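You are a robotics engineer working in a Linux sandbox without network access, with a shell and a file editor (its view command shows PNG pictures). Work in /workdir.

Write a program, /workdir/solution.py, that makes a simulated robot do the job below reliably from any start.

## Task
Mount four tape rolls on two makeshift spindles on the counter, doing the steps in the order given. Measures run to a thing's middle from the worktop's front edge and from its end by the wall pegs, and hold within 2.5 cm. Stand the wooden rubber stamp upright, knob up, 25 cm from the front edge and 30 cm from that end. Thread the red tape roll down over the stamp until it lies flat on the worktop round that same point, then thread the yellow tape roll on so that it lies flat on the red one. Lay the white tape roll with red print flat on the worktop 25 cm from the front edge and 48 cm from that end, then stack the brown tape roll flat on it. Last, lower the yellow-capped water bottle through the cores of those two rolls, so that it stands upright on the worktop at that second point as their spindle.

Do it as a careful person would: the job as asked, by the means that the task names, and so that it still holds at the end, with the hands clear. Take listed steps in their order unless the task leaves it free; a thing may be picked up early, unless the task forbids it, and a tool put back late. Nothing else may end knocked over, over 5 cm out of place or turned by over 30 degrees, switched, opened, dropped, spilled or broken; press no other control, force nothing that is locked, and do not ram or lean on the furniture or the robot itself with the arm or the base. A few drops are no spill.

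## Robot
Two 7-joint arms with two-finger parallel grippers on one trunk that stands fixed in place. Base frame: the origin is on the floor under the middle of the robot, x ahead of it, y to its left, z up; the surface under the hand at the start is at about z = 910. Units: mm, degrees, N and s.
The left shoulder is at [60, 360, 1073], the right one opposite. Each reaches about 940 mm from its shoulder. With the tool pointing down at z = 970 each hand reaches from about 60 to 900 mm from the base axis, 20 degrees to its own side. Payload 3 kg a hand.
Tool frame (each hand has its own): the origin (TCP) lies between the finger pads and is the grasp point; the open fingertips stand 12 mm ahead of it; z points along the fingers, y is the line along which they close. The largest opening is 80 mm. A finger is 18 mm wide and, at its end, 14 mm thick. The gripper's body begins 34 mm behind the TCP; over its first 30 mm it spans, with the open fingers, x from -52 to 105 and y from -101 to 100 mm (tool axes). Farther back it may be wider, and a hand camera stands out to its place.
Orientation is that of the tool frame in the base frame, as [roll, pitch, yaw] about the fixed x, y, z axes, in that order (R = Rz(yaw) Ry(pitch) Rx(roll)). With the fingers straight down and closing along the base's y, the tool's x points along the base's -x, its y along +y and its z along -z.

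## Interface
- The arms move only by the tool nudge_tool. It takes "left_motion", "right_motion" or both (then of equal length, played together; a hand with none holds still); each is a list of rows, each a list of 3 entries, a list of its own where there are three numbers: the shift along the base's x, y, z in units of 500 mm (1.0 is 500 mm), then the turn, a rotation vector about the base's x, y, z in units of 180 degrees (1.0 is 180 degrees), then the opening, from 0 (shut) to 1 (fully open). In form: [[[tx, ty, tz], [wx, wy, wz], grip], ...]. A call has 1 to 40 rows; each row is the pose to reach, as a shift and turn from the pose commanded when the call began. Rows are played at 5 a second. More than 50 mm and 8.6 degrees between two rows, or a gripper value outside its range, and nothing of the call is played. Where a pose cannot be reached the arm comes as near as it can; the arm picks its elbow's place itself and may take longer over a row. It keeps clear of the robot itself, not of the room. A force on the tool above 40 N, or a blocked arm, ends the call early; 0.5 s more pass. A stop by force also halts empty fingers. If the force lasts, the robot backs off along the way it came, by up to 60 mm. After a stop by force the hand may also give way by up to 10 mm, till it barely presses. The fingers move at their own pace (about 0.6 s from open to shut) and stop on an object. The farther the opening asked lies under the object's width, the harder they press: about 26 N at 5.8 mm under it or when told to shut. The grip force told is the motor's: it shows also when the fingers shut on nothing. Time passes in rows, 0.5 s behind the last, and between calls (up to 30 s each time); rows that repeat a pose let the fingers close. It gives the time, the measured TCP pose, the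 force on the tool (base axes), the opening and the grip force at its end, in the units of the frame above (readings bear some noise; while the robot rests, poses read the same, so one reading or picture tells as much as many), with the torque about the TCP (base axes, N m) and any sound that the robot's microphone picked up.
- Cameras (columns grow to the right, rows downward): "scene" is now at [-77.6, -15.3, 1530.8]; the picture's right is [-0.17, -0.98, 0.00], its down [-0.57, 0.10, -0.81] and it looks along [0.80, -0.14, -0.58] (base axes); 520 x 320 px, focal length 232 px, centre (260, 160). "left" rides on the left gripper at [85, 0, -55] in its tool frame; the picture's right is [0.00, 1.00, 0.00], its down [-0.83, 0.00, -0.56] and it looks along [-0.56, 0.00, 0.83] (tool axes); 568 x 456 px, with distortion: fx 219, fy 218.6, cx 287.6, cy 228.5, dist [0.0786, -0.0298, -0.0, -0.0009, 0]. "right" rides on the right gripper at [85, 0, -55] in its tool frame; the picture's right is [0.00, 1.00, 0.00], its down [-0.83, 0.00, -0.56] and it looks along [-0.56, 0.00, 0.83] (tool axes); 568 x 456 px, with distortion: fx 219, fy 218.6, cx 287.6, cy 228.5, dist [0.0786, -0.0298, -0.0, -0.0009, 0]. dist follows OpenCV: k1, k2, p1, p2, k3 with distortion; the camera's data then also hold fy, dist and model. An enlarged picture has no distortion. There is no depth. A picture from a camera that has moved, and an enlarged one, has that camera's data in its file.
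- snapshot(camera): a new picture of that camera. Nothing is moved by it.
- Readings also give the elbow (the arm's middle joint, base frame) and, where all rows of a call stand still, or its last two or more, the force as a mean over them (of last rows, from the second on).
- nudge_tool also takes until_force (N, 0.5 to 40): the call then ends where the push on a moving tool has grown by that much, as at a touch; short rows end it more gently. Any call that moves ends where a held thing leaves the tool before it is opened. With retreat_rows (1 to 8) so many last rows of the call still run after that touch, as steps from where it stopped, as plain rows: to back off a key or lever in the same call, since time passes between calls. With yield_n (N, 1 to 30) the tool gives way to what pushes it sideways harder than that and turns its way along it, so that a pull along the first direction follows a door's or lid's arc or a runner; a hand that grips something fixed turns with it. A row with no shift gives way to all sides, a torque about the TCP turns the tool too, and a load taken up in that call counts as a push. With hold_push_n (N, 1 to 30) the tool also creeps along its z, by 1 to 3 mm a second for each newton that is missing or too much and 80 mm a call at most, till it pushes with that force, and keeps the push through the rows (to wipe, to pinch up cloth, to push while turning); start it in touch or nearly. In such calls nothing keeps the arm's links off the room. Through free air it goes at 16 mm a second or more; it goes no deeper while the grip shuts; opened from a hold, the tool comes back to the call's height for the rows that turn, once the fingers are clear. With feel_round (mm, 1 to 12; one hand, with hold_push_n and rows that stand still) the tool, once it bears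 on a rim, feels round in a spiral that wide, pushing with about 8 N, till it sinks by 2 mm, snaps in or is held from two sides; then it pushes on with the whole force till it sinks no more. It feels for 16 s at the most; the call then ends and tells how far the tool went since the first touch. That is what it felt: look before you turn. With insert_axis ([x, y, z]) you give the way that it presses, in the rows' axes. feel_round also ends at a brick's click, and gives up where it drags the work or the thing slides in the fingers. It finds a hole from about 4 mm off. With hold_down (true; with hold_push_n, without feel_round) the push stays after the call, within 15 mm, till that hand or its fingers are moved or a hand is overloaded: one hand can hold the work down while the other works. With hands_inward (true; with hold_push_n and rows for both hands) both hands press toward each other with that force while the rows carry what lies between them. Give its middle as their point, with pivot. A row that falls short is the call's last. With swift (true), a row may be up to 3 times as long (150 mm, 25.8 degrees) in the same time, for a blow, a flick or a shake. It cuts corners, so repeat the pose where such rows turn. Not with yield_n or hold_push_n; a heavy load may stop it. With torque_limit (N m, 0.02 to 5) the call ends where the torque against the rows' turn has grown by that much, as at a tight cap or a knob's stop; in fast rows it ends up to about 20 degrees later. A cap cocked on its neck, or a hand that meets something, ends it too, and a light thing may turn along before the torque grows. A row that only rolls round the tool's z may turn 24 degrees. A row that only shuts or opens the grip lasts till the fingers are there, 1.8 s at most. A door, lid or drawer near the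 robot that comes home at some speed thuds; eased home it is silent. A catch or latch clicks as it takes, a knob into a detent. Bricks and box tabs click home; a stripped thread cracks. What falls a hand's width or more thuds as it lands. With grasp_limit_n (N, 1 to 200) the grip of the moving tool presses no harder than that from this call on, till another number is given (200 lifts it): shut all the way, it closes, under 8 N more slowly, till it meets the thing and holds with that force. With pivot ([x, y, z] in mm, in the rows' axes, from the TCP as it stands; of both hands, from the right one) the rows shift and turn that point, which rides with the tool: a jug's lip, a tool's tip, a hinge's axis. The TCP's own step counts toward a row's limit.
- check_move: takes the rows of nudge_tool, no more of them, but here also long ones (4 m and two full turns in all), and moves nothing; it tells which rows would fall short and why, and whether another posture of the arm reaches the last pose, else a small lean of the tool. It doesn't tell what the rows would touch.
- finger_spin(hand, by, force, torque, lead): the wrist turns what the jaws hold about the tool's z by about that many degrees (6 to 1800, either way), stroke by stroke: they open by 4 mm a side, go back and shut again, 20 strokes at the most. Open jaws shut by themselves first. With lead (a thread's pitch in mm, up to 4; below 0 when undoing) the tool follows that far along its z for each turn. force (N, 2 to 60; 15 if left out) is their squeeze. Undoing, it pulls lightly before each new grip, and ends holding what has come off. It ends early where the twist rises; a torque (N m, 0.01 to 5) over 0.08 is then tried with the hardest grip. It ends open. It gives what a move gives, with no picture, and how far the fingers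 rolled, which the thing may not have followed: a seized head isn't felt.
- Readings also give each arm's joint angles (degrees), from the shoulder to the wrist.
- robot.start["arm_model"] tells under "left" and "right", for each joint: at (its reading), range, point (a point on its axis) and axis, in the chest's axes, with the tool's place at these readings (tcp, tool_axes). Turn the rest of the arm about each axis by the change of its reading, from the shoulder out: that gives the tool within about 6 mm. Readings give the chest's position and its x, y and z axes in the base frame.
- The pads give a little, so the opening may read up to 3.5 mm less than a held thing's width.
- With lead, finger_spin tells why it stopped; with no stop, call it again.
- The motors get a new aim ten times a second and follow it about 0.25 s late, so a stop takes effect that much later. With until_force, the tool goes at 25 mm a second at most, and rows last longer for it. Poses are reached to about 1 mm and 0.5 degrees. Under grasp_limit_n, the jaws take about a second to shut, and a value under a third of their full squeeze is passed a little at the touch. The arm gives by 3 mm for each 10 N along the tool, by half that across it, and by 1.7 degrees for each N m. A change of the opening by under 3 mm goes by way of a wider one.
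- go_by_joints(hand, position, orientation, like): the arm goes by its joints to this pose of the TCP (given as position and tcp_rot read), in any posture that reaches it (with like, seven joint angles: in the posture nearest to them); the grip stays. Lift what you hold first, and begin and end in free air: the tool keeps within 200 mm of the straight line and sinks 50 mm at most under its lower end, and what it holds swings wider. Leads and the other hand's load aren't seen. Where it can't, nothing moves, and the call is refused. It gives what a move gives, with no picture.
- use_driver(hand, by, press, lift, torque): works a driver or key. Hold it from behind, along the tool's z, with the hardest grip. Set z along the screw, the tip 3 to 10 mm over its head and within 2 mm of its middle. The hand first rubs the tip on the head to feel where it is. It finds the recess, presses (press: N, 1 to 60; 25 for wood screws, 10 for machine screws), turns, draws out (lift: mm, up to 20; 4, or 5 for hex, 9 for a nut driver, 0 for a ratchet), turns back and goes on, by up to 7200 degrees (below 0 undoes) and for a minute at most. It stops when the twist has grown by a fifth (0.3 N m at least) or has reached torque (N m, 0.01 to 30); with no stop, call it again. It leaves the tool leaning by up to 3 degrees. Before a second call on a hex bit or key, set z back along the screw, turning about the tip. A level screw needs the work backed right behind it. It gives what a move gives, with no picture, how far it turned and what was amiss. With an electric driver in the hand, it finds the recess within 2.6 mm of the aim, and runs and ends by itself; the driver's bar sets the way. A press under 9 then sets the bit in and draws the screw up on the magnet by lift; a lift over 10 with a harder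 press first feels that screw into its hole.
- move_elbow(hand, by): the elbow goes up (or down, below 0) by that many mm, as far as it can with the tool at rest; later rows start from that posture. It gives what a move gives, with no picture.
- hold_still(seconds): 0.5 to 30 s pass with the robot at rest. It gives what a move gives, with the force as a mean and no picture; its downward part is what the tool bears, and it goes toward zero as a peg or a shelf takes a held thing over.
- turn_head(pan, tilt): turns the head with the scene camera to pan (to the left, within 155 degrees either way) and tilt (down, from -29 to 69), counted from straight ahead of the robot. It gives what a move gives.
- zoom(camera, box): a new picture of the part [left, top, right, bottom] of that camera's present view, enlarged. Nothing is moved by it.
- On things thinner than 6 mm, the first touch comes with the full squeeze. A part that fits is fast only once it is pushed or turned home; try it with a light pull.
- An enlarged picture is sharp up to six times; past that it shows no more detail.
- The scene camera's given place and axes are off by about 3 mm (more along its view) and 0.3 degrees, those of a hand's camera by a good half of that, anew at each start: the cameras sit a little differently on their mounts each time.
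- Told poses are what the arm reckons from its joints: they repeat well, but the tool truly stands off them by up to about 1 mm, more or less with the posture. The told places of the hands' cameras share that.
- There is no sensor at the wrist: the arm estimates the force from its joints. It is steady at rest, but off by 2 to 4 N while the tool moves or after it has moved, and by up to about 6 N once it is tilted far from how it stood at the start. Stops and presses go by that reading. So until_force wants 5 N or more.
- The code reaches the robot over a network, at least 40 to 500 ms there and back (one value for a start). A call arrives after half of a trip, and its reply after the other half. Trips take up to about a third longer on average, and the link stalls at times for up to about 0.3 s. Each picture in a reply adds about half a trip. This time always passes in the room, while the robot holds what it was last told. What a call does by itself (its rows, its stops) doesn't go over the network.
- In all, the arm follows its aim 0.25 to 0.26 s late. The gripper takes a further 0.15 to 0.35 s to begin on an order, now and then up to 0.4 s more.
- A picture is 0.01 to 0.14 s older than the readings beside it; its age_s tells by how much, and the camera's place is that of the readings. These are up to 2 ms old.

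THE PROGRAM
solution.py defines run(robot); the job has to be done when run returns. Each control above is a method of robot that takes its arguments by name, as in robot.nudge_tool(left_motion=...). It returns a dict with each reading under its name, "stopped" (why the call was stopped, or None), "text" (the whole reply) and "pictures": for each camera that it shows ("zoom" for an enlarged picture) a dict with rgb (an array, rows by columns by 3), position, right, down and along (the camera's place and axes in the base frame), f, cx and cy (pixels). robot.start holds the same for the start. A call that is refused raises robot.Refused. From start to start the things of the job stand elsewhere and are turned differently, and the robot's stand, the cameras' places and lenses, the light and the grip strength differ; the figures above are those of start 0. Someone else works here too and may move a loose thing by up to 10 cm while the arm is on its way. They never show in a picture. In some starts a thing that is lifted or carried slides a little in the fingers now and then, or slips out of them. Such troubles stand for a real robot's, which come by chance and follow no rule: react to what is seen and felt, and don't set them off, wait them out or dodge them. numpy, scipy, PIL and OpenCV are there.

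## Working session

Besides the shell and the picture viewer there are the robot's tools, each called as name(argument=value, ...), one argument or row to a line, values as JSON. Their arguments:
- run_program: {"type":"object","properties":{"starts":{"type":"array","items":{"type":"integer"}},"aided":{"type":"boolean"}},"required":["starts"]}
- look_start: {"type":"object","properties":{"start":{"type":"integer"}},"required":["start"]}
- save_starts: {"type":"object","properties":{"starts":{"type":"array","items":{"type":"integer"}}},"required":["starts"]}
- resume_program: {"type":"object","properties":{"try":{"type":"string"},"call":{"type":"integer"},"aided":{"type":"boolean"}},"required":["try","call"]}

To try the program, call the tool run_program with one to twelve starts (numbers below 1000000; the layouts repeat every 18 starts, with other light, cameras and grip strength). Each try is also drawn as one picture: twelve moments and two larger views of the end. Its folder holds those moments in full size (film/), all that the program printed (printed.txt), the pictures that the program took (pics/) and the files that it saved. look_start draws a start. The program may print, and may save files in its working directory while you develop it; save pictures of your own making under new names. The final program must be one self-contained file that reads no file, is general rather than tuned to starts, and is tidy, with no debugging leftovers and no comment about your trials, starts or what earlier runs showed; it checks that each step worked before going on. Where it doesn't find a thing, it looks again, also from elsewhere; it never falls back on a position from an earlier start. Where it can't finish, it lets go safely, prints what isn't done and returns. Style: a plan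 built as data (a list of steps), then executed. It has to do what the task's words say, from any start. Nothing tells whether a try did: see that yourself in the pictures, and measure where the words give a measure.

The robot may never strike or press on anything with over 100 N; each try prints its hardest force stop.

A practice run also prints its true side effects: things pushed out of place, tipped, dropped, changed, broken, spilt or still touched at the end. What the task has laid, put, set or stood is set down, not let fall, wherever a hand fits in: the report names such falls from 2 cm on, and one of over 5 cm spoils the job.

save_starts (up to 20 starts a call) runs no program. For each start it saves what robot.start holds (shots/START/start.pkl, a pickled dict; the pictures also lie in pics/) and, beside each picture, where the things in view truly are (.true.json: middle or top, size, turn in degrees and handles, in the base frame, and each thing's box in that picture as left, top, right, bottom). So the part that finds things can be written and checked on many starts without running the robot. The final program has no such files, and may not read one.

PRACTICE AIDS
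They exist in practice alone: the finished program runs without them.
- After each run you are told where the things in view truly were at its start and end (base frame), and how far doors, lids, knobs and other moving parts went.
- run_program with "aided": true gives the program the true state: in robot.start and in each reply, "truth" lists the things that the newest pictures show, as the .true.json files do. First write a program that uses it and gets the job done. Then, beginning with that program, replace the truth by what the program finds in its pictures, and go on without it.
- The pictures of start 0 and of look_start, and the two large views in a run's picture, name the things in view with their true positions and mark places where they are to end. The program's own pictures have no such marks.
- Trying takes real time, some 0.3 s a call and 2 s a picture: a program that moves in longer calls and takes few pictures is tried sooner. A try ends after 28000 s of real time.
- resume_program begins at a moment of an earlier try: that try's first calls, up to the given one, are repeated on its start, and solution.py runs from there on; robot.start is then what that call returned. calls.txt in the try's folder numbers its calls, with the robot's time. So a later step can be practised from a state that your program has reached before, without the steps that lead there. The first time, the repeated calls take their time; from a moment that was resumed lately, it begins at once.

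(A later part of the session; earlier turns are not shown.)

View /workdir/pics/o.png

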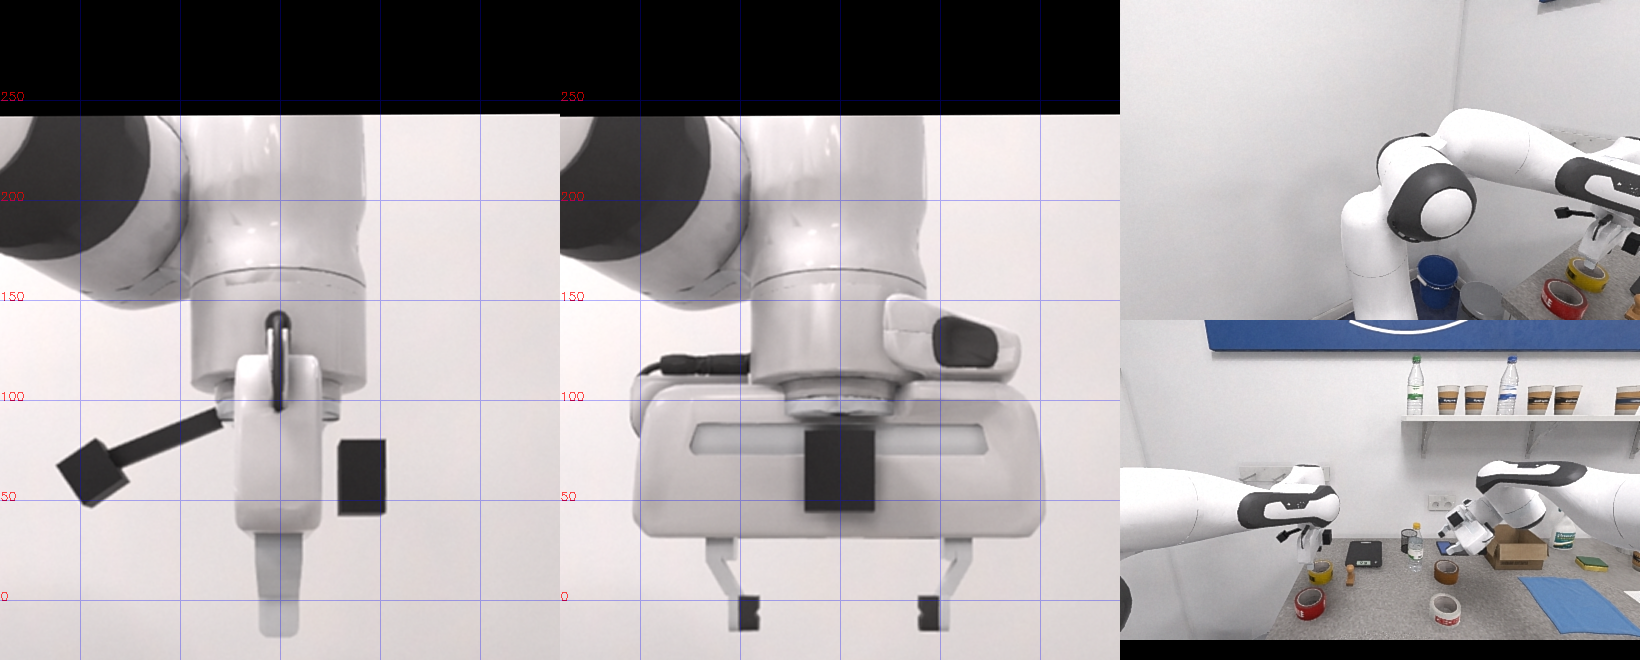

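```bash
mkdir -p /workdir/src; cd /workdir; cat > src/aided.py <<'E'
import numpy as np, pickle
from scipy.spatial.transform import Rotation as Rot
TOP=910.
def ori(yaw,tilt=0.): return Rot.from_euler('ZY',[yaw,-tilt],degrees=True)*Rot.from_euler('y',180,degrees=True)
SH={'left':np.array([60,360,1073.]),'right':np.array([60,-360,1073.])}
def box(x0,x1,y0,y1,z0,z1,s=12):
    return np.stack(np.meshgrid(*[np.linspace(a,b,int(abs(b-a)/s)+2) for a,b in((x0,x1),(y0,y1),(z0,z1))]),-1).reshape(-1,3)
HAND=np.vstack([box(-23,23,-104,104,-34,-122),box(-53,-23,-18,18,-42,-82),box(75,112,-16,16,-46,-82),box(23,80,-8,8,-62,-97),box(-46,46,-46,46,-100,-250,20),box(-30,30,0,92,-108,-152,20)])
def fingers(w): return np.vstack([box(-9,9,s*w/2,s*(w/2+15),12,-7,8) for s in(1,-1)]+[box(-10,10,s*(w/2+8),s*(w/2+26),-15,-34,10) for s in (1,-1)])
def clearance(P,obs):
    c=200.
    for xy,r,top in obs:
        dr=np.linalg.norm(P[:,:2]-xy[:2],axis=1)-r; dz=P[:,2]-top
        d=np.where((dr<0)&(dz<0),np.maximum(dr,dz),np.hypot(np.maximum(dr,0),np.maximum(dz,0)))
        c=min(c,d.min())
    return c
def reach(h,p,R):
    M=R.as_matrix(); z=M[:,2]; v=p-207*z-SH[h]; u=v-(v@z)*z; u/=np.linalg.norm(u)
    q7=np.degrees(np.arctan2(-u@M[:,1],-u@M[:,0]))*(1 if h=='left' else -1)
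    if q7>130: q7-=360
    return 713-np.linalg.norm(v-88*u),q7
class B:
    def __init__(s,robot):
        s.r=robot; s.st=robot.start; s.g={'left':1,'right':1}; s.T={}; s.n=0
        tr=robot.start['truth']; rolls=[t for t in tr if t['name']=='tape roll']
        for n,t in zip(['red','yellow','white','brown'],rolls): s.T[n]=t
        s.upd(robot.start)
        w=[t for t in tr if 'worktop' in t['name']][0]['top']
        s.A=np.array([w[0]-58,w[1]+800,TOP]); s.Bp=s.A-[0,180,0]
    def upd(s,r):
        for t in r.get('truth',[]):
            n={'rubber stamp':'stamp','water bottle':'bottle'}.get(t['name'])
            if t['name']=='tape roll':
                n=min(['red','yellow','white','brown'],key=lambda k:np.linalg.norm(np.array(s.T[k]['centre'])-t['centre'])*(1 if k!=getattr(s,'cur',0) else 0.2))
            if n: s.T[n]=t
    def look(s,h,tag):
        r=s.r.snapshot(camera=h); s.upd(r); t=s.T[s.cur]; p,R=s.pose(h)
        print('  ',tag,s.cur,t['centre'],'yaw',t['yaw'],'tilt',t['tilt'],'| tcp',p,'in tool',R.inv().apply(np.array(t['centre'])-p).round(1),'w',s.st[h+'_width'],'F',s.st[h+'_wrist_force'],'t',s.st['time'])
    def pose(s,h): return np.array(s.st[h+'_position']),Rot.from_euler('xyz',s.st[h+'_tcp_rot'],degrees=True)
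    def mv(s,h,p=None,R=None,g=None,v=30,**k):
        p0,R0=s.pose(h); p=p0 if p is None else np.array(p,float); R=R0 if R is None else R
        if g is not None: s.g[h]=g/80
        d=p-p0; w=(R*R0.inv()).as_rotvec(degrees=True)
        n=int(max(np.linalg.norm(d)/v,np.linalg.norm(w)/5.4))+2
        if n>40: n=40
        f=(1-np.cos(np.pi*np.arange(1,n+1)/n))/2
        rows=[[list(d*a/500),list(w*a/180),s.g[h]] for a in f]
        s.st=s.r.nudge_tool(**{h+'_motion':rows},**k)
        ex=[l for l in s.st['text'].split('\n') if not l.startswith(('time','left','right','chest','head'))]
        e=s.pose(h)[0]-p
        if s.st['stopped'] or ex or np.linalg.norm(e)>2: print('     STOP',s.st['stopped'],ex,'err',e.round(1),'F',s.st[h+'_wrist_force'])
    def c(s,n): return np.array(s.T[n]['centre'])
    def obs(s,skip):
        o=[]
        for n in s.T:
            if n in skip: continue
            c=s.c(n)
            o+= [(c,35,TOP+18),(c,16,TOP+78)] if n=='stamp' else [(c,32,TOP+145),(c,25,TOP+170),(c,18,TOP+216)] if n=='bottle' else [(c,51,c[2]+25)]
        return o
    def best(s,h,cands,w,skip,up):
        out=[]
        for p,R,cost,tag in cands:
            m,q=reach(h,p+[0,0,up],R); m=min(m,reach(h,p,R)[0])
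            if m<3 or not -195<q<105: continue
            cl=clearance(p+R.apply(np.vstack([HAND,fingers(w)])),s.obs(skip))
            out.append((cost+max(0,25-m)+3*max(0,25-cl)+abs(q+20)/30,p,R,tag,m,q,cl))
        b=min(out,key=lambda o:o[0]); print('   plan',h,b[3],'reach %.0f q7 %.0f clear %.0f'%b[4:]); return b
    def turnto(s,h,p,R):
        p0,R0=s.pose(h); q0=reach(h,p0,R0)[1]; q1=reach(h,p,R)[1]
        if abs(q1-q0)>120:
            y0=R0.as_euler('ZYX',degrees=True)[0]+180
            s.mv(h,(p+p0)/2,ori(y0+(q1-q0)/2*(1 if h=='left' else -1)))
        s.mv(h,p,R)
    def park(s,h):
        p,R=s.pose(h); s.mv(h,[p[0]-20,p[1],max(p[2],1130)])
        s.turnto(h,np.array([520,300 if h=='left' else -380,1180.]),ori(0))
    def roll(s,h,n,goal,lvl,thread):
        s.cur=n; GZ=48
        def cands(c,z,sides): return [(np.r_[c[:2],z]-43.7*sd*ori(y).apply([0,1,0]),ori(y),0,(y,sd)) for y in range(-180,180,10) for sd in sides]
        for i in range(4):
            c=s.c(n); _,p,R,(y,sd),*_=s.best(h,cands(c,TOP+GZ,(1,-1)),34,[n],40)
            if i==0: s.turnto(h,np.r_[p[:2]-[30,0],1130],R)
            s.mv(h,p+[0,0,35],R,34); s.look(h,'above')
            if np.linalg.norm(s.c(n)-c)<2: break
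            s.mv(h,s.pose(h)[0]+[-20,0,100])
        s.mv(h,p,R,v=10,until_force=8); s.look(h,'down')
        s.mv(h,g=0); s.mv(h); s.look(h,'shut')
        s.mv(h,p+[0,0,20]); s.look(h,'lifted')
        zc=TOP+GZ+(120 if n!='white' else 70)
        tgt=s.c(thread) if thread else goal
        _,q,Q,_,*_=s.best(h,cands(tgt,TOP+GZ+50*lvl,(sd,)),22,[n,thread,'stamp'],95-50*lvl)
        s.mv(h,np.r_[p[:2]-[25,0],zc]); s.look(h,'high')
        s.turnto(h,np.r_[q[:2]-[10,0],zc-20],Q); s.look(h,'over')
        p1,R1=s.pose(h); off=s.c(n)-p1
        tgt=s.c(thread) if thread else goal
        q=np.r_[tgt[:2]-off[:2],TOP+50*lvl+25-off[2]]
        s.mv(h,q+[0,0,90 if n=='red' else 40 if n=='yellow' else 15],Q); s.look(h,'pre')
        s.mv(h,q+[0,0,10],Q,v=10,until_force=7); s.look(h,'low')
        out=-sd*Q.apply([0,1,0])
        if n=='red': q=q+3*out; s.mv(h,q+[0,0,10],Q)
        s.mv(h,q+[0,0,-4],Q,v=3,until_force=6); s.look(h,'set'); print('      stamp',s.T['stamp']['centre'],s.T['stamp']['tilt'])
        p1=s.pose(h)[0]
        s.mv(h,p1+2*out,g=20); s.mv(h); s.look(h,'open'); print('      stamp',s.T['stamp']['centre'],s.T['stamp']['tilt'])
        s.mv(h,p1+2*out+[0,0,50],v=15); s.look(h,'off'); print('      stamp',s.T['stamp']['centre'],s.T['stamp']['tilt'])
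        s.mv(h,np.r_[p1[:2]-[40,0],1130])
    def peg(s,h,n,goal,gz,w,tilts,up):
        s.cur=n
        def cands(c,ts): return [(np.r_[c[:2],TOP+gz],ori(y,t),0.2*abs(abs(t)-abs(tilts[0])),(y,t)) for y in range(-180,180,10) for t in ts]
        for i in range(4):
            c=s.c(n); _,p,R,(y,t),*_=s.best(h,cands(c,tilts),w,[n],20)
            zt=R.apply([0,0,1])
            if i==0: s.turnto(h,np.r_[(p-90*zt)[:2],max(1130,p[2]+60)],R)
            s.mv(h,p-45*zt,R,w); s.look(h,'above')
            if np.linalg.norm(s.c(n)-c)<2: break
            s.mv(h,s.pose(h)[0]-60*zt+[0,0,40])
        s.mv(h,p,R,v=10,until_force=8); s.look(h,'down')
        s.mv(h,g=0); s.mv(h); s.look(h,'shut')
        s.mv(h,p+[0,0,20]); s.look(h,'lifted')
        tgt=s.c('brown') if n=='bottle' else goal
        _,q,Q,_,*_=s.best(h,cands(tgt,[t]),w,[n],up)
        s.mv(h,p+[-20,0,up]); s.look(h,'high')
        s.turnto(h,q+[0,0,up],Q); s.look(h,'over')
        p1,R1=s.pose(h); off=s.c(n)-p1
        q=np.r_[tgt[:2]-off[:2],TOP+(39 if n=='stamp' else 106.5)-off[2]]
        s.mv(h,q+[0,0,up],Q); s.look(h,'pre')
        s.mv(h,q+[0,0,8],Q,v=10,until_force=7); s.look(h,'low')
        s.mv(h,q+[0,0,-4],Q,v=3,until_force=6); s.look(h,'set')
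        s.mv(h,g=w); s.mv(h); s.look(h,'open')
        s.mv(h,s.pose(h)[0]-50*Q.apply([0,0,1])); s.look(h,'off')
def run(robot):
    b=B(robot)
    h='left' if b.c('stamp')[1]>-40 else 'right'
    b.peg(h,'stamp',b.A,60,60,(15,),70); b.park(h)
    if h=='left': b.park('right')
    b.roll('left','red',b.A,0,'stamp'); b.roll('left','yellow',b.A,1,'red'); b.park('left')
    b.roll('right','white',b.Bp,0,None); b.roll('right','brown',b.Bp,1,'white')
    b.peg('right','bottle',b.Bp,205,70,(55,),115); b.park('right')
E
cp src/aided.py solution.py
```

```text
(no output)
```

run_program(
  starts=[0],
  aided=true,
)

```text
start 0: the program ran to its end; ended at 192 s after 163 calls; force stops 0; side effects: none; picture: runs/006_start0/film.png
truly, at the start (base frame, mm): rubber stamp middle [742.0, 121.0, 949.0], turned -180.0 degrees; service counter worktop top [788.0, -750.0, 910.0], turned -90.0 degrees; tape roll middle [601.0, 244.0, 935.0], turned -55.0 degrees; tape roll middle [770.0, 249.0, 935.0], turned -61.0 degrees; tape roll middle [570.0, -218.0, 935.0], turned 180.0 degrees; tape roll middle [770.0, -278.0, 935.0], turned 51.0 degrees; water bottle middle [830.0, -156.0, 1016.0], turned -180.0 degrees; lid middle [830.0, -156.0, 1120.0], turned -180.0 degrees; kitchen scale tare button middle [842.0, 19.0, 929.0], slid to -0.0 (shut 0.0, open 2.0); top left service counter drawer middle [725.0, 21.0, 778.0], slid to 0.0 (shut 0.0, open 475.0)
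truly, at the end (base frame, mm): rubber stamp middle [744.0, 123.0, 949.0], turned 176.0 degrees; service counter worktop top [788.0, -750.0, 910.0], turned -90.0 degrees; tape roll middle [746.0, 125.0, 935.0], turned -75.0 degrees; tape roll middle [746.0, 124.0, 985.0], turned -74.0 degrees; tape roll middle [730.0, -129.0, 935.0], turned 160.0 degrees; tape roll middle [730.0, -129.0, 985.0], turned 10.0 degrees; water bottle middle [730.0, -132.0, 1016.0], turned -178.0 degrees; lid middle [730.0, -132.0, 1120.0], turned -178.0 degrees; microfibre cloth middle [629.0, -702.0, 913.0], its own corners [[501.0, -561.0, 913.0], [488.0, -820.0, 913.0], [750.0, -837.0, 913.0], [763.0, -577.0, 913.0]], 100% lying open
truly, parts that move: kitchen scale tare button slides from 0 (shut) to 2 (open) mm: -0 at the start, -0 to -0 on the way, -0 at the end; top left service counter drawer slides from 0 (shut) to 475 (open) mm: 0 at the start, 0 to 0 on the way, 0 at the end; second left service counter drawer slides from 0 (shut) to 475 (open) mm: 0 at the start, 0 to 0 on the way, 0 at the end; socket switch turns from -7 (shut) to 7 (open) degrees: -7 at the start, -7 to -7 on the way, -7 at the end; second socket switch turns from -7 (shut) to 7 (open) degrees: 7 at the start, 7 to 7 on the way, 7 at the end
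 F [-0.2, -0.1, 1.6] t 150.1
      stamp [744.0, 123.0, 949.0] 0
   open brown [730.0, -129.0, 985.0] yaw 10.0 tilt 0 | tcp [ 714.2 -171.  1008.7] in tool [-0.2 44.8 23.8] w 20.2 F [0.3, 0.8, 0.7] t 153.2
      stamp [744.0, 123.0, 949.0] 0
   off brown [730.0, -129.0, 985.0] yaw 10.0 tilt 0 | tcp [ 713.4 -170.5 1058.7] in tool [-0.8 44.5 73.8] w 20.2 F [0.3, 1.0, -0.2] t 155.2
      stamp [744.0, 123.0, 949.0] 0
   plan right (30, 55) reach 122 q7 -23 clear 42
   above bottle [830.0, -156.0, 1016.0] yaw -180.0 tilt 0 | tcp [ 797.8 -174.6 1139.9] in tool [ 79.5   0.6 102.1] w 70.4 F [-2.6, 0.7, 0.3] t 162.0
   down bottle [830.0, -156.0, 1016.0] yaw -180.0 tilt 0 | tcp [ 830.1 -155.9 1116. ] in tool [81.9 -0.1 57.4] w 70.4 F [-3.3, 0.8, 0.1] t 164.9
   shut bottle [830.0, -156.0, 1016.0] yaw -180.0 tilt 0 | tcp [ 830.2 -156.1 1115.9] in tool [81.9 -0.  57.2] w 31.0 F [-3.5, 1.0, 0.1] t 168.0
   lifted bottle [830.0, -156.0, 1035.0] yaw -180.0 tilt 0 | tcp [ 830.1 -155.9 1134.3] in tool [81.3 -0.2 57. ] w 31.0 F [-4.2, 1.0, -3.1] t 169.4
   plan right (30, 55) reach 181 q7 -14 clear 65
   high bottle [810.0, -157.0, 1130.0] yaw -180.0 tilt 0 | tcp [ 810.1 -156.3 1230.4] in tool [82.4 -0.8 57.4] w 31.0 F [-3.7, 0.7, -2.4] t 171.4
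   over bottle [729.0, -128.0, 1131.0] yaw -180.0 tilt 0 | tcp [ 729.9 -128.1 1230.4] in tool [82.   0.4 56.1] w 30.7 F [-2.2, 1.2, -2.5] t 173.2
   pre bottle [730.0, -130.0, 1130.0] yaw -180.0 tilt 0 | tcp [ 730.5 -129.6 1230. ] in tool [82.4 -0.3 56.7] w 30.7 F [-2.7, 1.0, -2.3] t 174.6
   low bottle [731.0, -130.0, 1025.0] yaw -179.0 tilt 1 | tcp [ 731.3 -129.  1124.2] in tool [81.6 -0.3 56.4] w 30.7 F [-3.1, 1.4, -2.9] t 180.1
     STOP stopped in row 6 (right hand): the force on the tool changed by as much as was asked; the commanded pose now lies on the row's line, as far along as the tool got ["stopped in row 6 (right hand): the force on the tool changed by as much as was asked; the commanded pose now lies on the row's line, as far along as the tool got"] err [ 0.1 -0.9  4.3] F [-3.5, 1.2, -2.1]
   set bottle [730.0, -131.0, 1017.0] yaw -178.0 tilt 1 | tcp [ 731.  -130.  1116.2] in tool [82.  -0.3 55.8] w 30.7 F [-3.5, 1.2, -2.1] t 182.4
   open bottle [730.0, -132.0, 1016.0] yaw -178.0 tilt 0 | tcp [ 731.1 -129.9 1116.2] in tool [83.2 -1.1 55.8] w 69.8 F [-2.8, 1.0, 0.9] t 185.5
   off bottle [730.0, -132.0, 1016.0] yaw -178.0 tilt 0 | tcp [ 695.5 -149.7 1145.3] in tool [ 83.9  -1.6 105.7] w 69.8 F [-2.5, 1.8, 1.1] t 187.1
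```

```bash
cd /workdir; cut -c1-210 runs/006_start0/printed.txt | sed 's/\["stopped.*\] err/ err/' | head -60
```

```text
   plan left (-40, 15) reach 118 q7 -22 clear 30
   above stamp [742.0, 121.0, 949.0] yaw -180.0 tilt 0 | tcp [ 733.4  128.2 1013.9] in tool [ 6.  -0.3 65.6] w 60.2 F [0.4, 0.7, 2.1] t 4.1
   down stamp [742.0, 121.0, 949.0] yaw -180.0 tilt 0 | tcp [741.6 121.3 969.8] in tool [ 4.9 -0.  20.2] w 60.2 F [-0.4, 2.2, 0.1] t 7.1
   shut stamp [742.0, 122.0, 949.0] yaw -180.0 tilt 0 | tcp [741.5 121.8 970.1] in tool [ 5.3  0.5 20.4] w 30.1 F [0.2, 2.1, -0.3] t 10.7
   lifted stamp [743.0, 121.0, 957.0] yaw -175.0 tilt 0 | tcp [741.9 120.7 989.9] in tool [ 7.9  0.9 31.9] w 29.8 F [0.4, 1.2, -1.2] t 12.1
   plan left (-40, 15) reach 94 q7 -16 clear 61
     STOP stopped in row 3 (left hand): the held thing left the tool; the commanded pose is now the measured one ['stopped in row 3 (left hand): the held thing left the tool; the commanded pose is now the measu
   high stamp [744.0, 123.0, 949.0] yaw 177.0 tilt 0 | tcp [ 722.6  121.2 1039.9] in tool [ 9.1 15.1 91.7] w 0.0 F [-0.6, 1.7, 0.0] t 14.6
   over stamp [744.0, 123.0, 949.0] yaw 177.0 tilt 0 | tcp [ 729.4   49.5 1040.4] in tool [58.6 65.7 78.9] w 0.0 F [-1.8, 1.2, -0.6] t 16.4
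   pre stamp [744.0, 123.0, 949.0] yaw 177.0 tilt 0 | tcp [ 715.4  -22.7 1109.2] in tool [111.  129.8 136.2] w 0.0 F [0.4, 1.4, -0.6] t 18.4
   low stamp [744.0, 123.0, 949.0] yaw 177.0 tilt 0 | tcp [ 715.5  -23.8 1048.8] in tool [ 95.4 131.2  77.6] w 0.0 F [-0.6, 1.2, 0.8] t 22.0
   set stamp [744.0, 123.0, 949.0] yaw 177.0 tilt 0 | tcp [ 714.9  -23.6 1036.6] in tool [ 92.4 131.   65.7] w 0.0 F [0.3, 0.7, -0.9] t 24.2
   open stamp [744.0, 123.0, 949.0] yaw 177.0 tilt 0 | tcp [ 714.8  -23.6 1036.7] in tool [ 92.3 131.1  65.8] w 60.2 F [0.0, 1.2, -0.6] t 27.1
   off stamp [744.0, 123.0, 949.0] yaw 177.0 tilt 0 | tcp [ 705.6  -14.7 1085.2] in tool [ 92.7 130.2 115.9] w 60.2 F [-0.4, 1.7, -0.8] t 28.7
   plan left (-30, -1) reach 215 q7 -22 clear 59
   above red [601.0, 244.0, 935.0] yaw -55.0 tilt 0 | tcp [622.8 281.7 993.5] in tool [  0.2 -43.5  58.5] w 34.2 F [0.0, 1.5, 0.8] t 40.6
   down red [601.0, 244.0, 935.0] yaw -55.0 tilt 0 | tcp [622.3 281.9 957.8] in tool [ -0.4 -43.5  22.7] w 34.2 F [-0.3, 2.1, 1.8] t 43.2
   shut red [601.0, 245.0, 935.0] yaw -55.0 tilt 0 | tcp [622.9 281.7 958.2] in tool [  0.7 -42.8  23.1] w 13.8 F [0.3, 1.7, 2.0] t 46.1
   lifted red [601.0, 245.0, 955.0] yaw -55.0 tilt 0 | tcp [622.5 282.1 977.7] in tool [  0.1 -43.   22.5] w 13.8 F [0.2, 2.3, -2.3] t 47.5
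   plan left (-50, -1) reach 28 q7 -34 clear 25
   high red [577.0, 245.0, 1055.0] yaw -55.0 tilt 0 | tcp [ 597.5  281.7 1078.5] in tool [ -0.5 -42.1  23.4] w 13.8 F [0.7, 1.9, -2.8] t 49.5
   over red [735.0, 123.0, 1034.0] yaw -74.0 tilt 0 | tcp [ 767.6  150.6 1057.2] in tool [ -0.  -42.7  23.2] w 13.8 F [-0.5, 1.2, -0.7] t 52.3
   pre red [744.0, 124.0, 1025.0] yaw -75.0 tilt 0 | tcp [ 776.7  150.5 1048.8] in tool [  0.6 -42.2  23.7] w 13.8 F [-0.8, 1.9, -0.4] t 53.7
   low red [744.0, 124.0, 945.0] yaw -75.0 tilt 0 | tcp [776.9 151.1 968.1] in tool [  0.4 -42.5  23.2] w 13.8 F [0.3, 2.8, -1.9] t 58.2
     STOP stopped in row 6 (left hand): the force on the tool changed by as much as was asked; the commanded pose now lies on the row's line, as far along as the tool got ["stopped in row 6 (left hand): the for
   set red [746.0, 125.0, 935.0] yaw -75.0 tilt 0 | tcp [779.5 152.6 958.2] in tool [  0.2 -43.4  23.1] w 13.8 F [-0.7, 1.4, -0.1] t 61.6
      stamp [745.0, 123.0, 949.0] 0
   open red [746.0, 125.0, 935.0] yaw -75.0 tilt 0 | tcp [780.8 154.3 958.2] in tool [ -0.3 -45.5  23.1] w 19.8 F [-0.1, 1.0, -0.1] t 64.3
      stamp [744.0, 123.0, 949.0] 0
   off red [746.0, 125.0, 935.0] yaw -75.0 tilt 0 | tcp [ 780.6  153.5 1008.5] in tool [  0.1 -45.   73.4] w 19.8 F [-0.6, 1.8, -0.4] t 66.3
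      stamp [744.0, 123.0, 949.0] 0
   plan left (-30, -1) reach 52 q7 -24 clear 34
   above yellow [770.0, 249.0, 935.0] yaw -61.0 tilt 0 | tcp [792.1 286.3 993. ] in tool [  0.7 -43.5  57.9] w 33.9 F [-0.1, 1.6, 0.5] t 72.3
   down yellow [770.0, 249.0, 935.0] yaw -61.0 tilt 0 | tcp [791.5 286.8 958.5] in tool [ -0.2 -43.5  23.4] w 33.9 F [-0.4, 2.0, -0.3] t 74.9
   shut yellow [770.0, 250.0, 935.0] yaw -61.0 tilt 0 | tcp [791.5 286.7 958.7] in tool [  0.1 -42.6  23.6] w 12.8 F [-0.5, 1.1, -0.5] t 77.8
   lifted yellow [771.0, 250.0, 953.0] yaw -61.0 tilt 0 | tcp [792.  286.8 977.6] in tool [ -0.5 -42.5  24.5] w 12.8 F [0.0, 1.2, -1.3] t 79.2
   plan left (-40, -1) reach 33 q7 -24 clear 200
   high yellow [745.0, 250.0, 1054.0] yaw -61.0 tilt 0 | tcp [ 766.4  287.4 1077.9] in tool [ -0.4 -43.2  23.8] w 12.8 F [0.1, 2.0, -1.7] t 81.2
   over yellow [737.0, 126.0, 1028.0] yaw -73.0 tilt 1 | tcp [ 764.3  157.7 1058.3] in tool [  0.7 -41.9  30.2] w 12.5 F [-0.8, 1.8, -2.3] t 83.4
   pre yellow [746.0, 125.0, 1024.0] yaw -73.0 tilt 1 | tcp [ 773.5  157.3 1054.9] in tool [  0.5 -42.5  30.8] w 12.5 F [-0.7, 2.4, -2.3] t 84.8
   low yellow [746.0, 125.0, 995.0] yaw -74.0 tilt 0 | tcp [ 773.5  156.8 1024.8] in tool [  0.4 -41.9  29.9] w 12.5 F [-0.3, 2.5, -0.2] t 87.0
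     STOP None [] err [-0.1 -0.3  3.7] F [-0.8, 1.2, 4.0]
   set yellow [746.0, 124.0, 985.0] yaw -74.0 tilt 0 | tcp [ 773.2  156.4 1015. ] in tool [ -0.1 -42.1  30.2] w 12.5 F [-0.8, 1.2, 4.0] t 89.2
      stamp [744.0, 123.0, 949.0] 0
     STOP None [] err [ 0.   0.6 -3. ] F [-0.6, 1.3, -0.4]
   open yellow [746.0, 124.0, 985.0] yaw -74.0 tilt 0 | tcp [ 774.4  158.4 1012.1] in tool [ -0.5 -44.5  27.3] w 20.5 F [-1.1, 1.5, -0.5] t 92.3
      stamp [744.0, 123.0, 949.0] 0
   off yellow [746.0, 124.0, 985.0] yaw -74.0 tilt 0 | tcp [ 774.6  158.2 1064.1] in tool [ -0.3 -44.2  79.3] w 20.5 F [-0.1, 0.9, -1.5] t 94.3
      stamp [744.0, 123.0, 949.0] 0
   plan right (40, -1) reach 268 q7 -20 clear 101
   above white [570.0, -218.0, 935.0] yaw 180.0 tilt 0 | tcp [ 541.7 -184.9  993.1] in tool [ -0.3 -43.6  58. ] w 34.6 F [-1.0, 0.2, -0.7] t 104.4
   down white [570.0, -218.0, 935.0] yaw 180.0 tilt 0 | tcp [ 542.  -184.2  957.4] in tool [  0.1 -43.8  22.6] w 34.6 F [-0.5, 0.9, 0.2] t 106.9
   shut white [569.0, -217.0, 935.0] yaw 180.0 tilt 0 | tcp [ 541.9 -184.1  957.7] in tool [  0.3 -42.5  22.8] w 13.4 F [-0.8, 1.3, 0.1] t 110.0
   lifted white [569.0, -218.0, 956.0] yaw 180.0 tilt 0 | tcp [ 542.5 -184.8  977.9] in tool [  0.9 -42.4  22. ] w 13.4 F [1.2, 0.7, -3.6] t 111.4
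   plan right (20, -1) reach 65 q7 2 clear 30
   high white [543.0, -218.0, 1005.0] yaw 180.0 tilt 0 | tcp [ 516.4 -184.4 1027.9] in tool [  1.  -42.8  23. ] w 13.4 F [0.1, 1.2, -2.2] t 113.0
   over white [720.0, -129.0, 986.0] yaw 160.0 tilt 0 | tcp [ 705.4  -88.7 1008.2] in tool [  0.3 -42.9  22.2] w 13.4 F [-0.6, 0.4, -1.8] t 115.8
   pre white [729.0, -131.0, 949.0] yaw 160.0 tilt 0 | tcp [715.  -90.  972.6] in tool [  0.8 -43.4  23.5] w 13.4 F [0.5, -0.1, -1.1] t 117.4
   low white [729.0, -131.0, 944.0] yaw 160.0 tilt 0 | tcp [715.2 -90.1 966.9] in tool [  0.9 -43.2  22.8] w 13.4 F [-0.1, -0.4, -1.0] t 118.8
     STOP stopped in row 6 (right hand): the force on the tool changed by as much as was asked; the commanded pose now lies on the row's line, as far along as the tool got ["stopped in row 6 (right hand): the f
```

View /workdir/runs/006_start0/film.png

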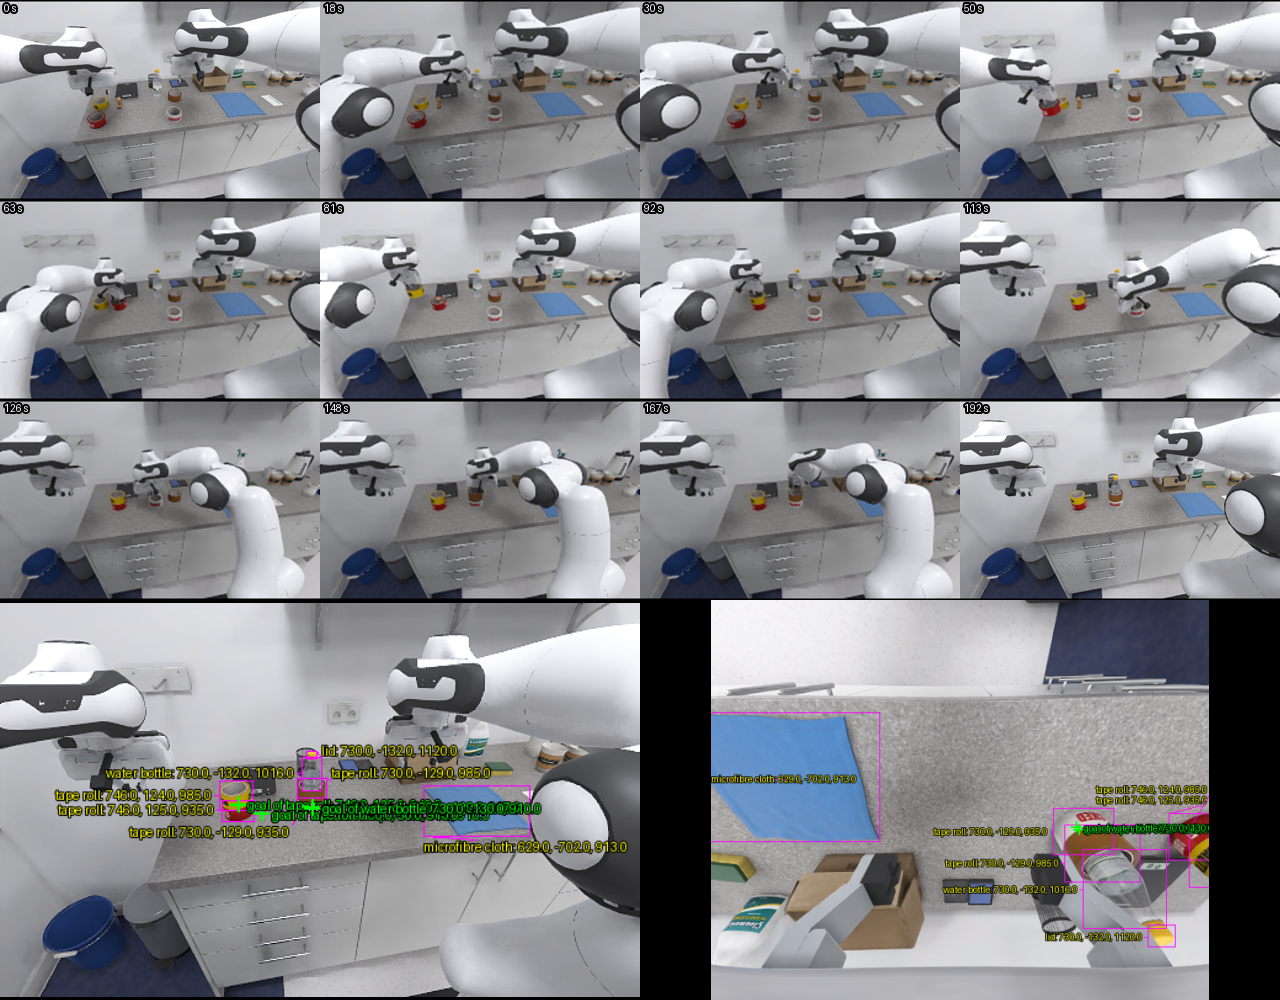

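```bash
cd /workdir; python3 - <<'E'
s=open('src/aided.py').read()
s=s.replace("TOP=910.\n","TOP=910.\nLOG=open('log.txt','w')\ndef print(*a): LOG.write(' '.join(str(x) for x in a)+'\\n'); LOG.flush()\nclass Lost(Exception): pass\n")
s=s.replace("s.cur=n; GZ=48","s.cur=n; GZ=48 if n=='red' else 36")
s=s.replace("print('     STOP',s.st['stopped'],ex,'err',e.round(1),'F',s.st[h+'_wrist_force'])","print('     STOP',str(s.st['stopped'])[:75],[x for x in ex if not x.startswith('stopped')],'err',e.round(1),'F',s.st[h+'_wrist_force'])\n        if s.g[h]==0 and s.st[h+'_width']<3: s.st=s.r.hold_still(seconds=2); s.look(h,'LOST'); s.look2(); raise Lost(h)")
s=s.replace("    def pose(s,h)","    def look2(s): s.upd(s.r.snapshot(camera='scene')); print('     now',s.T[s.cur])\n    def pose(s,h)")
s=s.replace("zc=TOP+GZ+(120 if n!='white' else 70)","zc=TOP+GZ+(95 if n!='white' else 65)").replace("zc-20],Q)","zc],Q)")
s=s.replace("s.mv(h,p+[0,0,35],R,34)","s.mv(h,np.r_[p[:2],TOP+83],R,34)").replace("15],Q); s.look(h,'pre')","15],Q); s.look(h,'pre')").replace("q+[0,0,-4]","q+[0,0,-8]")
s=s[:s.index("def run(robot)")]+'''def run(robot):
    b=B(robot)
    h='left' if b.c('stamp')[1]>-40 else 'right'
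    def go(f,*a):
        for i in range(3):
            try: return f(*a)
            except Lost:
                b.mv(a[0],b.pose(a[0])[0]+[-30,0,80],g=60); b.look(a[0],'after')
                if b.T[b.cur]['tilt']>10: print('TIPPED'); return
    go(b.peg,h,'stamp',b.A,50,60,(10,),70); b.park(h)
    if h=='left': b.park('right')
    go(b.roll,'left','red',b.A,0,'stamp'); go(b.roll,'left','yellow',b.A,1,'red'); b.park('left')
    go(b.roll,'right','white',b.Bp,0,None); go(b.roll,'right','brown',b.Bp,1,'white')
    go(b.peg,'right','bottle',b.Bp,203,70,(55,),115); b.park('right')
'''
open('src/aided.py','w').write(s)
E
cp src/aided.py solution.py
cat > ev.py <<'E'
import sys,re,glob,numpy as np
for d in sys.argv[1:]:
    print('==',d); prev=None
    for l in open(d+'/log.txt'):
        m=re.match(r'\s+(\w+) (\w+) \[(.*?)\] yaw (\S+) tilt (\S+) \| tcp \[(.*?)\] in tool \[(.*?)\] w (\S+) F \[.*\] t (\S+)',l)
        if m:
            tag,n=m[1],m[2]; it=np.array(m[7].split(),float); c=np.array(m[3].split(','),float)
            if tag in('lifted','high','over','pre','low','set') and prev and (np.linalg.norm(it-prev[1])>2.5 or abs(float(m[5])-prev[3])>1.5): print('  slide',n,prev[0],'->',tag,(it-prev[1]).round(1),'yaw',prev[4],m[4],'tilt',m[5],'w',m[8],'t',m[9])
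            if tag=='above' and prev and prev[0]=='above': print('  moved',n,prev[2],'->',c,'yaw',prev[4],m[4],'t',m[9])
            if tag in('down','shut') and prev and np.linalg.norm(c-prev[2])>3: print('  late move',n,tag,prev[2],c)
            if tag in('LOST','after'): print('  ',l.strip()[:150])
            prev=(tag,it,c,float(m[5]),m[4])
        elif 'STOP' in l and 'changed by as much' not in l and 'STOP None []' not in l or 'TIPPED' in l: print('  ',l.strip()[:200])
E
```

```text
(no output)
```

run_program(
  starts=[0,1,2,3,4,5],
  aided=true,
)

```text
start 0: the program ran to its end; ended at 198 s after 163 calls; force stops 0; side effects: none; picture: runs/007_start0/film.png
truly, at the start (base frame, mm): rubber stamp middle [742.0, 121.0, 949.0], turned -180.0 degrees; service counter worktop top [788.0, -750.0, 910.0], turned -90.0 degrees; tape roll middle [601.0, 244.0, 935.0], turned -55.0 degrees; tape roll middle [770.0, 249.0, 935.0], turned -61.0 degrees; tape roll middle [570.0, -218.0, 935.0], turned 180.0 degrees; tape roll middle [770.0, -278.0, 935.0], turned 51.0 degrees; water bottle middle [830.0, -156.0, 1016.0], turned -180.0 degrees; lid middle [830.0, -156.0, 1120.0], turned -180.0 degrees; kitchen scale tare button middle [842.0, 19.0, 929.0], slid to -0.0 (shut 0.0, open 2.0); top left service counter drawer middle [725.0, 21.0, 778.0], slid to 0.0 (shut 0.0, open 475.0)
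truly, at the end (base frame, mm): rubber stamp middle [729.0, 48.0, 949.0], turned 179.0 degrees; service counter worktop top [788.0, -750.0, 910.0], turned -90.0 degrees; tape roll middle [731.0, 52.0, 935.0], turned -64.0 degrees; tape roll middle [732.0, 52.0, 985.0], turned -71.0 degrees; tape roll middle [729.0, -131.0, 935.0], turned -90.0 degrees; tape roll middle [729.0, -133.0, 985.0], turned 10.0 degrees; water bottle middle [726.0, -132.0, 1016.0], turned -178.0 degrees; lid middle [726.0, -132.0, 1120.0], turned -178.0 degrees; microfibre cloth middle [629.0, -702.0, 913.0], its own corners [[501.0, -561.0, 913.0], [488.0, -820.0, 913.0], [750.0, -837.0, 913.0], [763.0, -577.0, 913.0]], 100% lying open
truly, parts that move: kitchen scale tare button slides from 0 (shut) to 2 (open) mm: -0 at the start, -0 to -0 on the way, -0 at the end; top left service counter drawer slides from 0 (shut) to 475 (open) mm: 0 at the start, 0 to 0 on the way, 0 at the end; second left service counter drawer slides from 0 (shut) to 475 (open) mm: 0 at the start, 0 to 0 on the way, 0 at the end; socket switch turns from -7 (shut) to 7 (open) degrees: -7 at the start, -7 to -7 on the way, -7 at the end; second socket switch turns from -7 (shut) to 7 (open) degrees: 7 at the start, 7 to 7 on the way, 7 at the end

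start 1: the program ran to its end; ended at 197 s after 164 calls; force stops 0; side effects: none; picture: runs/007_start1/film.png
truly, at the start (base frame, mm): rubber stamp middle [573.0, 77.0, 949.0], turned 180.0 degrees; service counter worktop top [838.0, -800.0, 910.0], turned -90.0 degrees; tape roll middle [704.0, 120.0, 935.0], turned 180.0 degrees; tape roll middle [843.0, 161.0, 935.0], turned -138.0 degrees; tape roll middle [657.0, -350.0, 935.0], turned -116.0 degrees; tape roll middle [851.0, -380.0, 935.0], turned -77.0 degrees; water bottle middle [934.0, -250.0, 1016.0], turned 180.0 degrees; top left service counter drawer middle [775.0, -29.0, 778.0], slid to 0.0 (shut 0.0, open 475.0)
truly, at the end (base frame, mm): rubber stamp middle [782.0, -2.0, 949.0], turned -161.0 degrees; service counter worktop top [838.0, -800.0, 910.0], turned -90.0 degrees; tape roll middle [779.0, 2.0, 935.0], turned -79.0 degrees; tape roll middle [779.0, 2.0, 985.0], turned -157.0 degrees; tape roll middle [780.0, -181.0, 935.0], turned -136.0 degrees; tape roll middle [779.0, -181.0, 985.0], turned -77.0 degrees; water bottle middle [777.0, -184.0, 1016.0], turned -172.0 degrees
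truly, parts that move: top left service counter drawer slides from 0 (shut) to 475 (open) mm: 0 at the start, 0 to 0 on the way, 0 at the end; kitchen scale tare button slides from 0 (shut) to 2 (open) mm: -0 at the start, -0 to -0 on the way, -0 at the end; second left service counter drawer slides from 0 (shut) to 475 (open) mm: 0 at the start, 0 to 0 on the way, 0 at the end; socket switch turns from -7 (shut) to 7 (open) degrees: -7 at the start, -7 to -7 on the way, -7 at the end; second socket switch turns from -7 (shut) to 7 (open) degrees: 7 at the start, 7 to 7 on the way, 7 at the end

start 2: the program ran to its end; ended at 180 s after 163 calls; force stops 0; side effects: none; picture: runs/007_start2/film.png
truly, at the start (base frame, mm): rubber stamp middle [619.0, -4.0, 949.0], turned -180.0 degrees; service counter worktop top [788.0, -750.0, 910.0], turned -90.0 degrees; tape roll middle [590.0, 192.0, 935.0], turned 15.0 degrees; tape roll middle [740.0, 206.0, 935.0], turned -108.0 degrees; tape roll middle [625.0, -209.0, 935.0], turned -7.0 degrees; tape roll middle [780.0, -281.0, 935.0], turned 180.0 degrees; water bottle middle [853.0, -158.0, 1016.0], turned 48.0 degrees; lid middle [853.0, -158.0, 1120.0], turned 48.0 degrees; kitchen scale tare button middle [842.0, 11.0, 929.0], slid to -0.0 (shut 0.0, open 2.0); kitchen scale middle [928.0, 66.0, 919.0], turned -90.0 degrees; top left service counter drawer middle [725.0, 21.0, 778.0], slid to 0.0 (shut 0.0, open 475.0)
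truly, at the end (base frame, mm): rubber stamp middle [730.0, 49.0, 949.0], turned -171.0 degrees; service counter worktop top [788.0, -750.0, 910.0], turned -90.0 degrees; tape roll middle [728.0, 47.0, 935.0], turned 4.0 degrees; tape roll middle [729.0, 47.0, 985.0], turned -118.0 degrees; tape roll middle [730.0, -130.0, 935.0], turned -58.0 degrees; tape roll middle [730.0, -130.0, 985.0], turned 170.0 degrees; water bottle middle [728.0, -129.0, 1016.0], turned 49.0 degrees; lid middle [728.0, -129.0, 1120.0], turned 49.0 degrees; microfibre cloth middle [629.0, -702.0, 913.0], its own corners [[501.0, -561.0, 913.0], [488.0, -820.0, 913.0], [750.0, -837.0, 913.0], [763.0, -577.0, 913.0]], 100% lying open
truly, parts that move: kitchen scale tare button slides from 0 (shut) to 2 (open) mm: -0 at the start, -0 to -0 on the way, -0 at the end; top left service counter drawer slides from 0 (shut) to 475 (open) mm: 0 at the start, 0 to 0 on the way, 0 at the end; second left service counter drawer slides from 0 (shut) to 475 (open) mm: 0 at the start, 0 to 0 on the way, 0 at the end; socket switch turns from -7 (shut) to 7 (open) degrees: -7 at the start, -7 to -7 on the way, -7 at the end; second socket switch turns from -7 (shut) to 7 (open) degrees: 7 at the start, 7 to 7 on the way, 7 at the end

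start 3: the program ran to its end; ended at 225 s after 161 calls; force stops 0; side effects: none; picture: runs/007_start3/film.png
truly, at the start (base frame, mm): rubber stamp middle [704.0, -161.0, 949.0], turned -180.0 degrees; service counter worktop top [788.0, -800.0, 910.0], turned -90.0 degrees; tape roll middle [669.0, 146.0, 935.0], turned 137.0 degrees; tape roll middle [803.0, 150.0, 935.0], turned 180.0 degrees; tape roll middle [695.0, -333.0, 935.0], turned -22.0 degrees; tape roll middle [833.0, -367.0, 935.0], turned 180.0 degrees; water bottle middle [861.0, -268.0, 1016.0], turned 3.0 degrees; lid middle [861.0, -268.0, 1120.0], turned 3.0 degrees; kitchen scale tare button middle [895.0, -75.0, 929.0], slid to -0.0 (shut 0.0, open 2.0); top left service counter drawer middle [725.0, -29.0, 778.0], slid to 0.0 (shut 0.0, open 475.0); kitchen scale middle [981.0, -20.0, 919.0], turned -90.0 degrees
truly, at the end (base frame, mm): rubber stamp middle [731.0, 0.0, 949.0], turned -170.0 degrees; service counter worktop top [788.0, -800.0, 910.0], turned -90.0 degrees; tape roll middle [729.0, -2.0, 935.0], turned 128.0 degrees; tape roll middle [728.0, -2.0, 985.0], turned -169.0 degrees; tape roll middle [730.0, -180.0, 935.0], turned -32.0 degrees; tape roll middle [730.0, -179.0, 985.0], turned 140.0 degrees; water bottle middle [731.0, -180.0, 1016.0], turned 13.0 degrees; lid middle [731.0, -180.0, 1120.0], turned 13.0 degrees
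truly, parts that move: kitchen scale tare button slides from 0 (shut) to 2 (open) mm: -0 at the start, -0 to -0 on the way, -0 at the end; top left service counter drawer slides from 0 (shut) to 475 (open) mm: 0 at the start, 0 to 0 on the way, 0 at the end; second left service counter drawer slides from 0 (shut) to 475 (open) mm: 0 at the start, 0 to 0 on the way, 0 at the end; socket switch turns from -7 (shut) to 7 (open) degrees: -7 at the start, -7 to -7 on the way, -7 at the end; second socket switch turns from -7 (shut) to 7 (open) degrees: 7 at the start, 7 to 7 on the way, 7 at the end

start 4: the program ran to its end; ended at 181 s after 161 calls; force stops 0; side effects: none; picture: runs/007_start4/film.png
truly, at the start (base frame, mm): rubber stamp middle [567.0, -78.0, 949.0], turned -180.0 degrees; service counter worktop top [788.0, -750.0, 910.0], turned -90.0 degrees; tape roll middle [637.0, 230.0, 935.0], turned -46.0 degrees; tape roll middle [786.0, 216.0, 935.0], turned 106.0 degrees; tape roll middle [658.0, -295.0, 935.0], turned -47.0 degrees; tape roll middle [827.0, -359.0, 935.0], turned -104.0 degrees; water bottle middle [863.0, -233.0, 1016.0], turned -96.0 degrees; lid middle [863.0, -233.0, 1120.0], turned -96.0 degrees
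truly, at the end (base frame, mm): rubber stamp middle [729.0, 47.0, 949.0], turned 178.0 degrees; service counter worktop top [788.0, -750.0, 910.0], turned -90.0 degrees; tape roll middle [730.0, 52.0, 935.0], turned -46.0 degrees; tape roll middle [730.0, 53.0, 985.0], turned 96.0 degrees; tape roll middle [730.0, -129.0, 935.0], turned -36.0 degrees; tape roll middle [729.0, -129.0, 985.0], turned -73.0 degrees; water bottle middle [727.0, -129.0, 1016.0], turned -87.0 degrees; lid middle [727.0, -129.0, 1120.0], turned -87.0 degrees; microfibre cloth middle [629.0, -702.0, 913.0], its own corners [[501.0, -561.0, 913.0], [488.0, -820.0, 913.0], [750.0, -837.0, 913.0], [763.0, -577.0, 913.0]], 100% lying open
truly, parts that move: kitchen scale tare button slides from 0 (shut) to 2 (open) mm: -0 at the start, -0 to -0 on the way, -0 at the end; top left service counter drawer slides from 0 (shut) to 475 (open) mm: 0 at the start, 0 to 0 on the way, 0 at the end; second left service counter drawer slides from 0 (shut) to 475 (open) mm: 0 at the start, 0 to 0 on the way, 0 at the end; socket switch turns from -7 (shut) to 7 (open) degrees: -7 at the start, -7 to -7 on the way, -7 at the end; second socket switch turns from -7 (shut) to 7 (open) degrees: 7 at the start, 7 to 7 on the way, 7 at the end

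start 5: the program ran to its end; ended at 166 s after 163 calls; force stops 0; side effects: none; picture: runs/007_start5/film.png
truly, at the start (base frame, mm): rubber stamp middle [571.0, 20.0, 949.0], turned -180.0 degrees; service counter worktop top [788.0, -800.0, 910.0], turned -90.0 degrees; tape roll middle [607.0, 194.0, 935.0], turned -95.0 degrees; tape roll middle [787.0, 183.0, 935.0], turned 176.0 degrees; tape roll middle [610.0, -326.0, 935.0], turned -95.0 degrees; tape roll middle [773.0, -373.0, 935.0], turned -164.0 degrees; water bottle middle [834.0, -209.0, 1016.0], turned -170.0 degrees; lid middle [834.0, -209.0, 1120.0], turned -170.0 degrees
truly, at the end (base frame, mm): rubber stamp middle [731.0, 1.0, 949.0], turned 180.0 degrees; service counter worktop top [788.0, -800.0, 910.0], turned -90.0 degrees; tape roll middle [728.0, -1.0, 935.0], turned -105.0 degrees; tape roll middle [728.0, -1.0, 985.0], turned -165.0 degrees; tape roll middle [732.0, -180.0, 935.0], turned -135.0 degrees; tape roll middle [732.0, -180.0, 985.0], turned 156.0 degrees; water bottle middle [733.0, -181.0, 1016.0], turned -160.0 degrees; lid middle [733.0, -181.0, 1120.0], turned -160.0 degrees
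truly, parts that move: kitchen scale tare button slides from 0 (shut) to 2 (open) mm: -0 at the start, -0 to -0 on the way, -0 at the end; top left service counter drawer slides from 0 (shut) to 475 (open) mm: 0 at the start, 0 to 0 on the way, 0 at the end; second left service counter drawer slides from 0 (shut) to 475 (open) mm: 0 at the start, 0 to 0 on the way, 0 at the end; socket switch turns from -7 (shut) to 7 (open) degrees: -7 at the start, -7 to -7 on the way, -7 at the end; second socket switch turns from -7 (shut) to 7 (open) degrees: 7 at the start, 7 to 7 on the way, 7 at the end
```

```bash
cd /workdir; python3 ev.py runs/007_start*
```

```text
== runs/007_start0
== runs/007_start1
  slide bottle lifted -> high [-485.1   41.4 -254.8] yaw 180.0 -95.0 tilt 0 w 30.6 t 176.7
  slide bottle high -> over [484.8 -41.5 253.8] yaw -95.0 -171.0 tilt 1 w 30.6 t 179.0
== runs/007_start2
== runs/007_start3
== runs/007_start4
== runs/007_start5
  slide bottle lifted -> high [-501.6  -17.3 -232.3] yaw -170.0 -95.0 tilt 0 w 30.4 t 148.7
  slide bottle high -> over [501.4  16.5 232.5] yaw -95.0 -160.0 tilt 0 w 30.4 t 150.1
```

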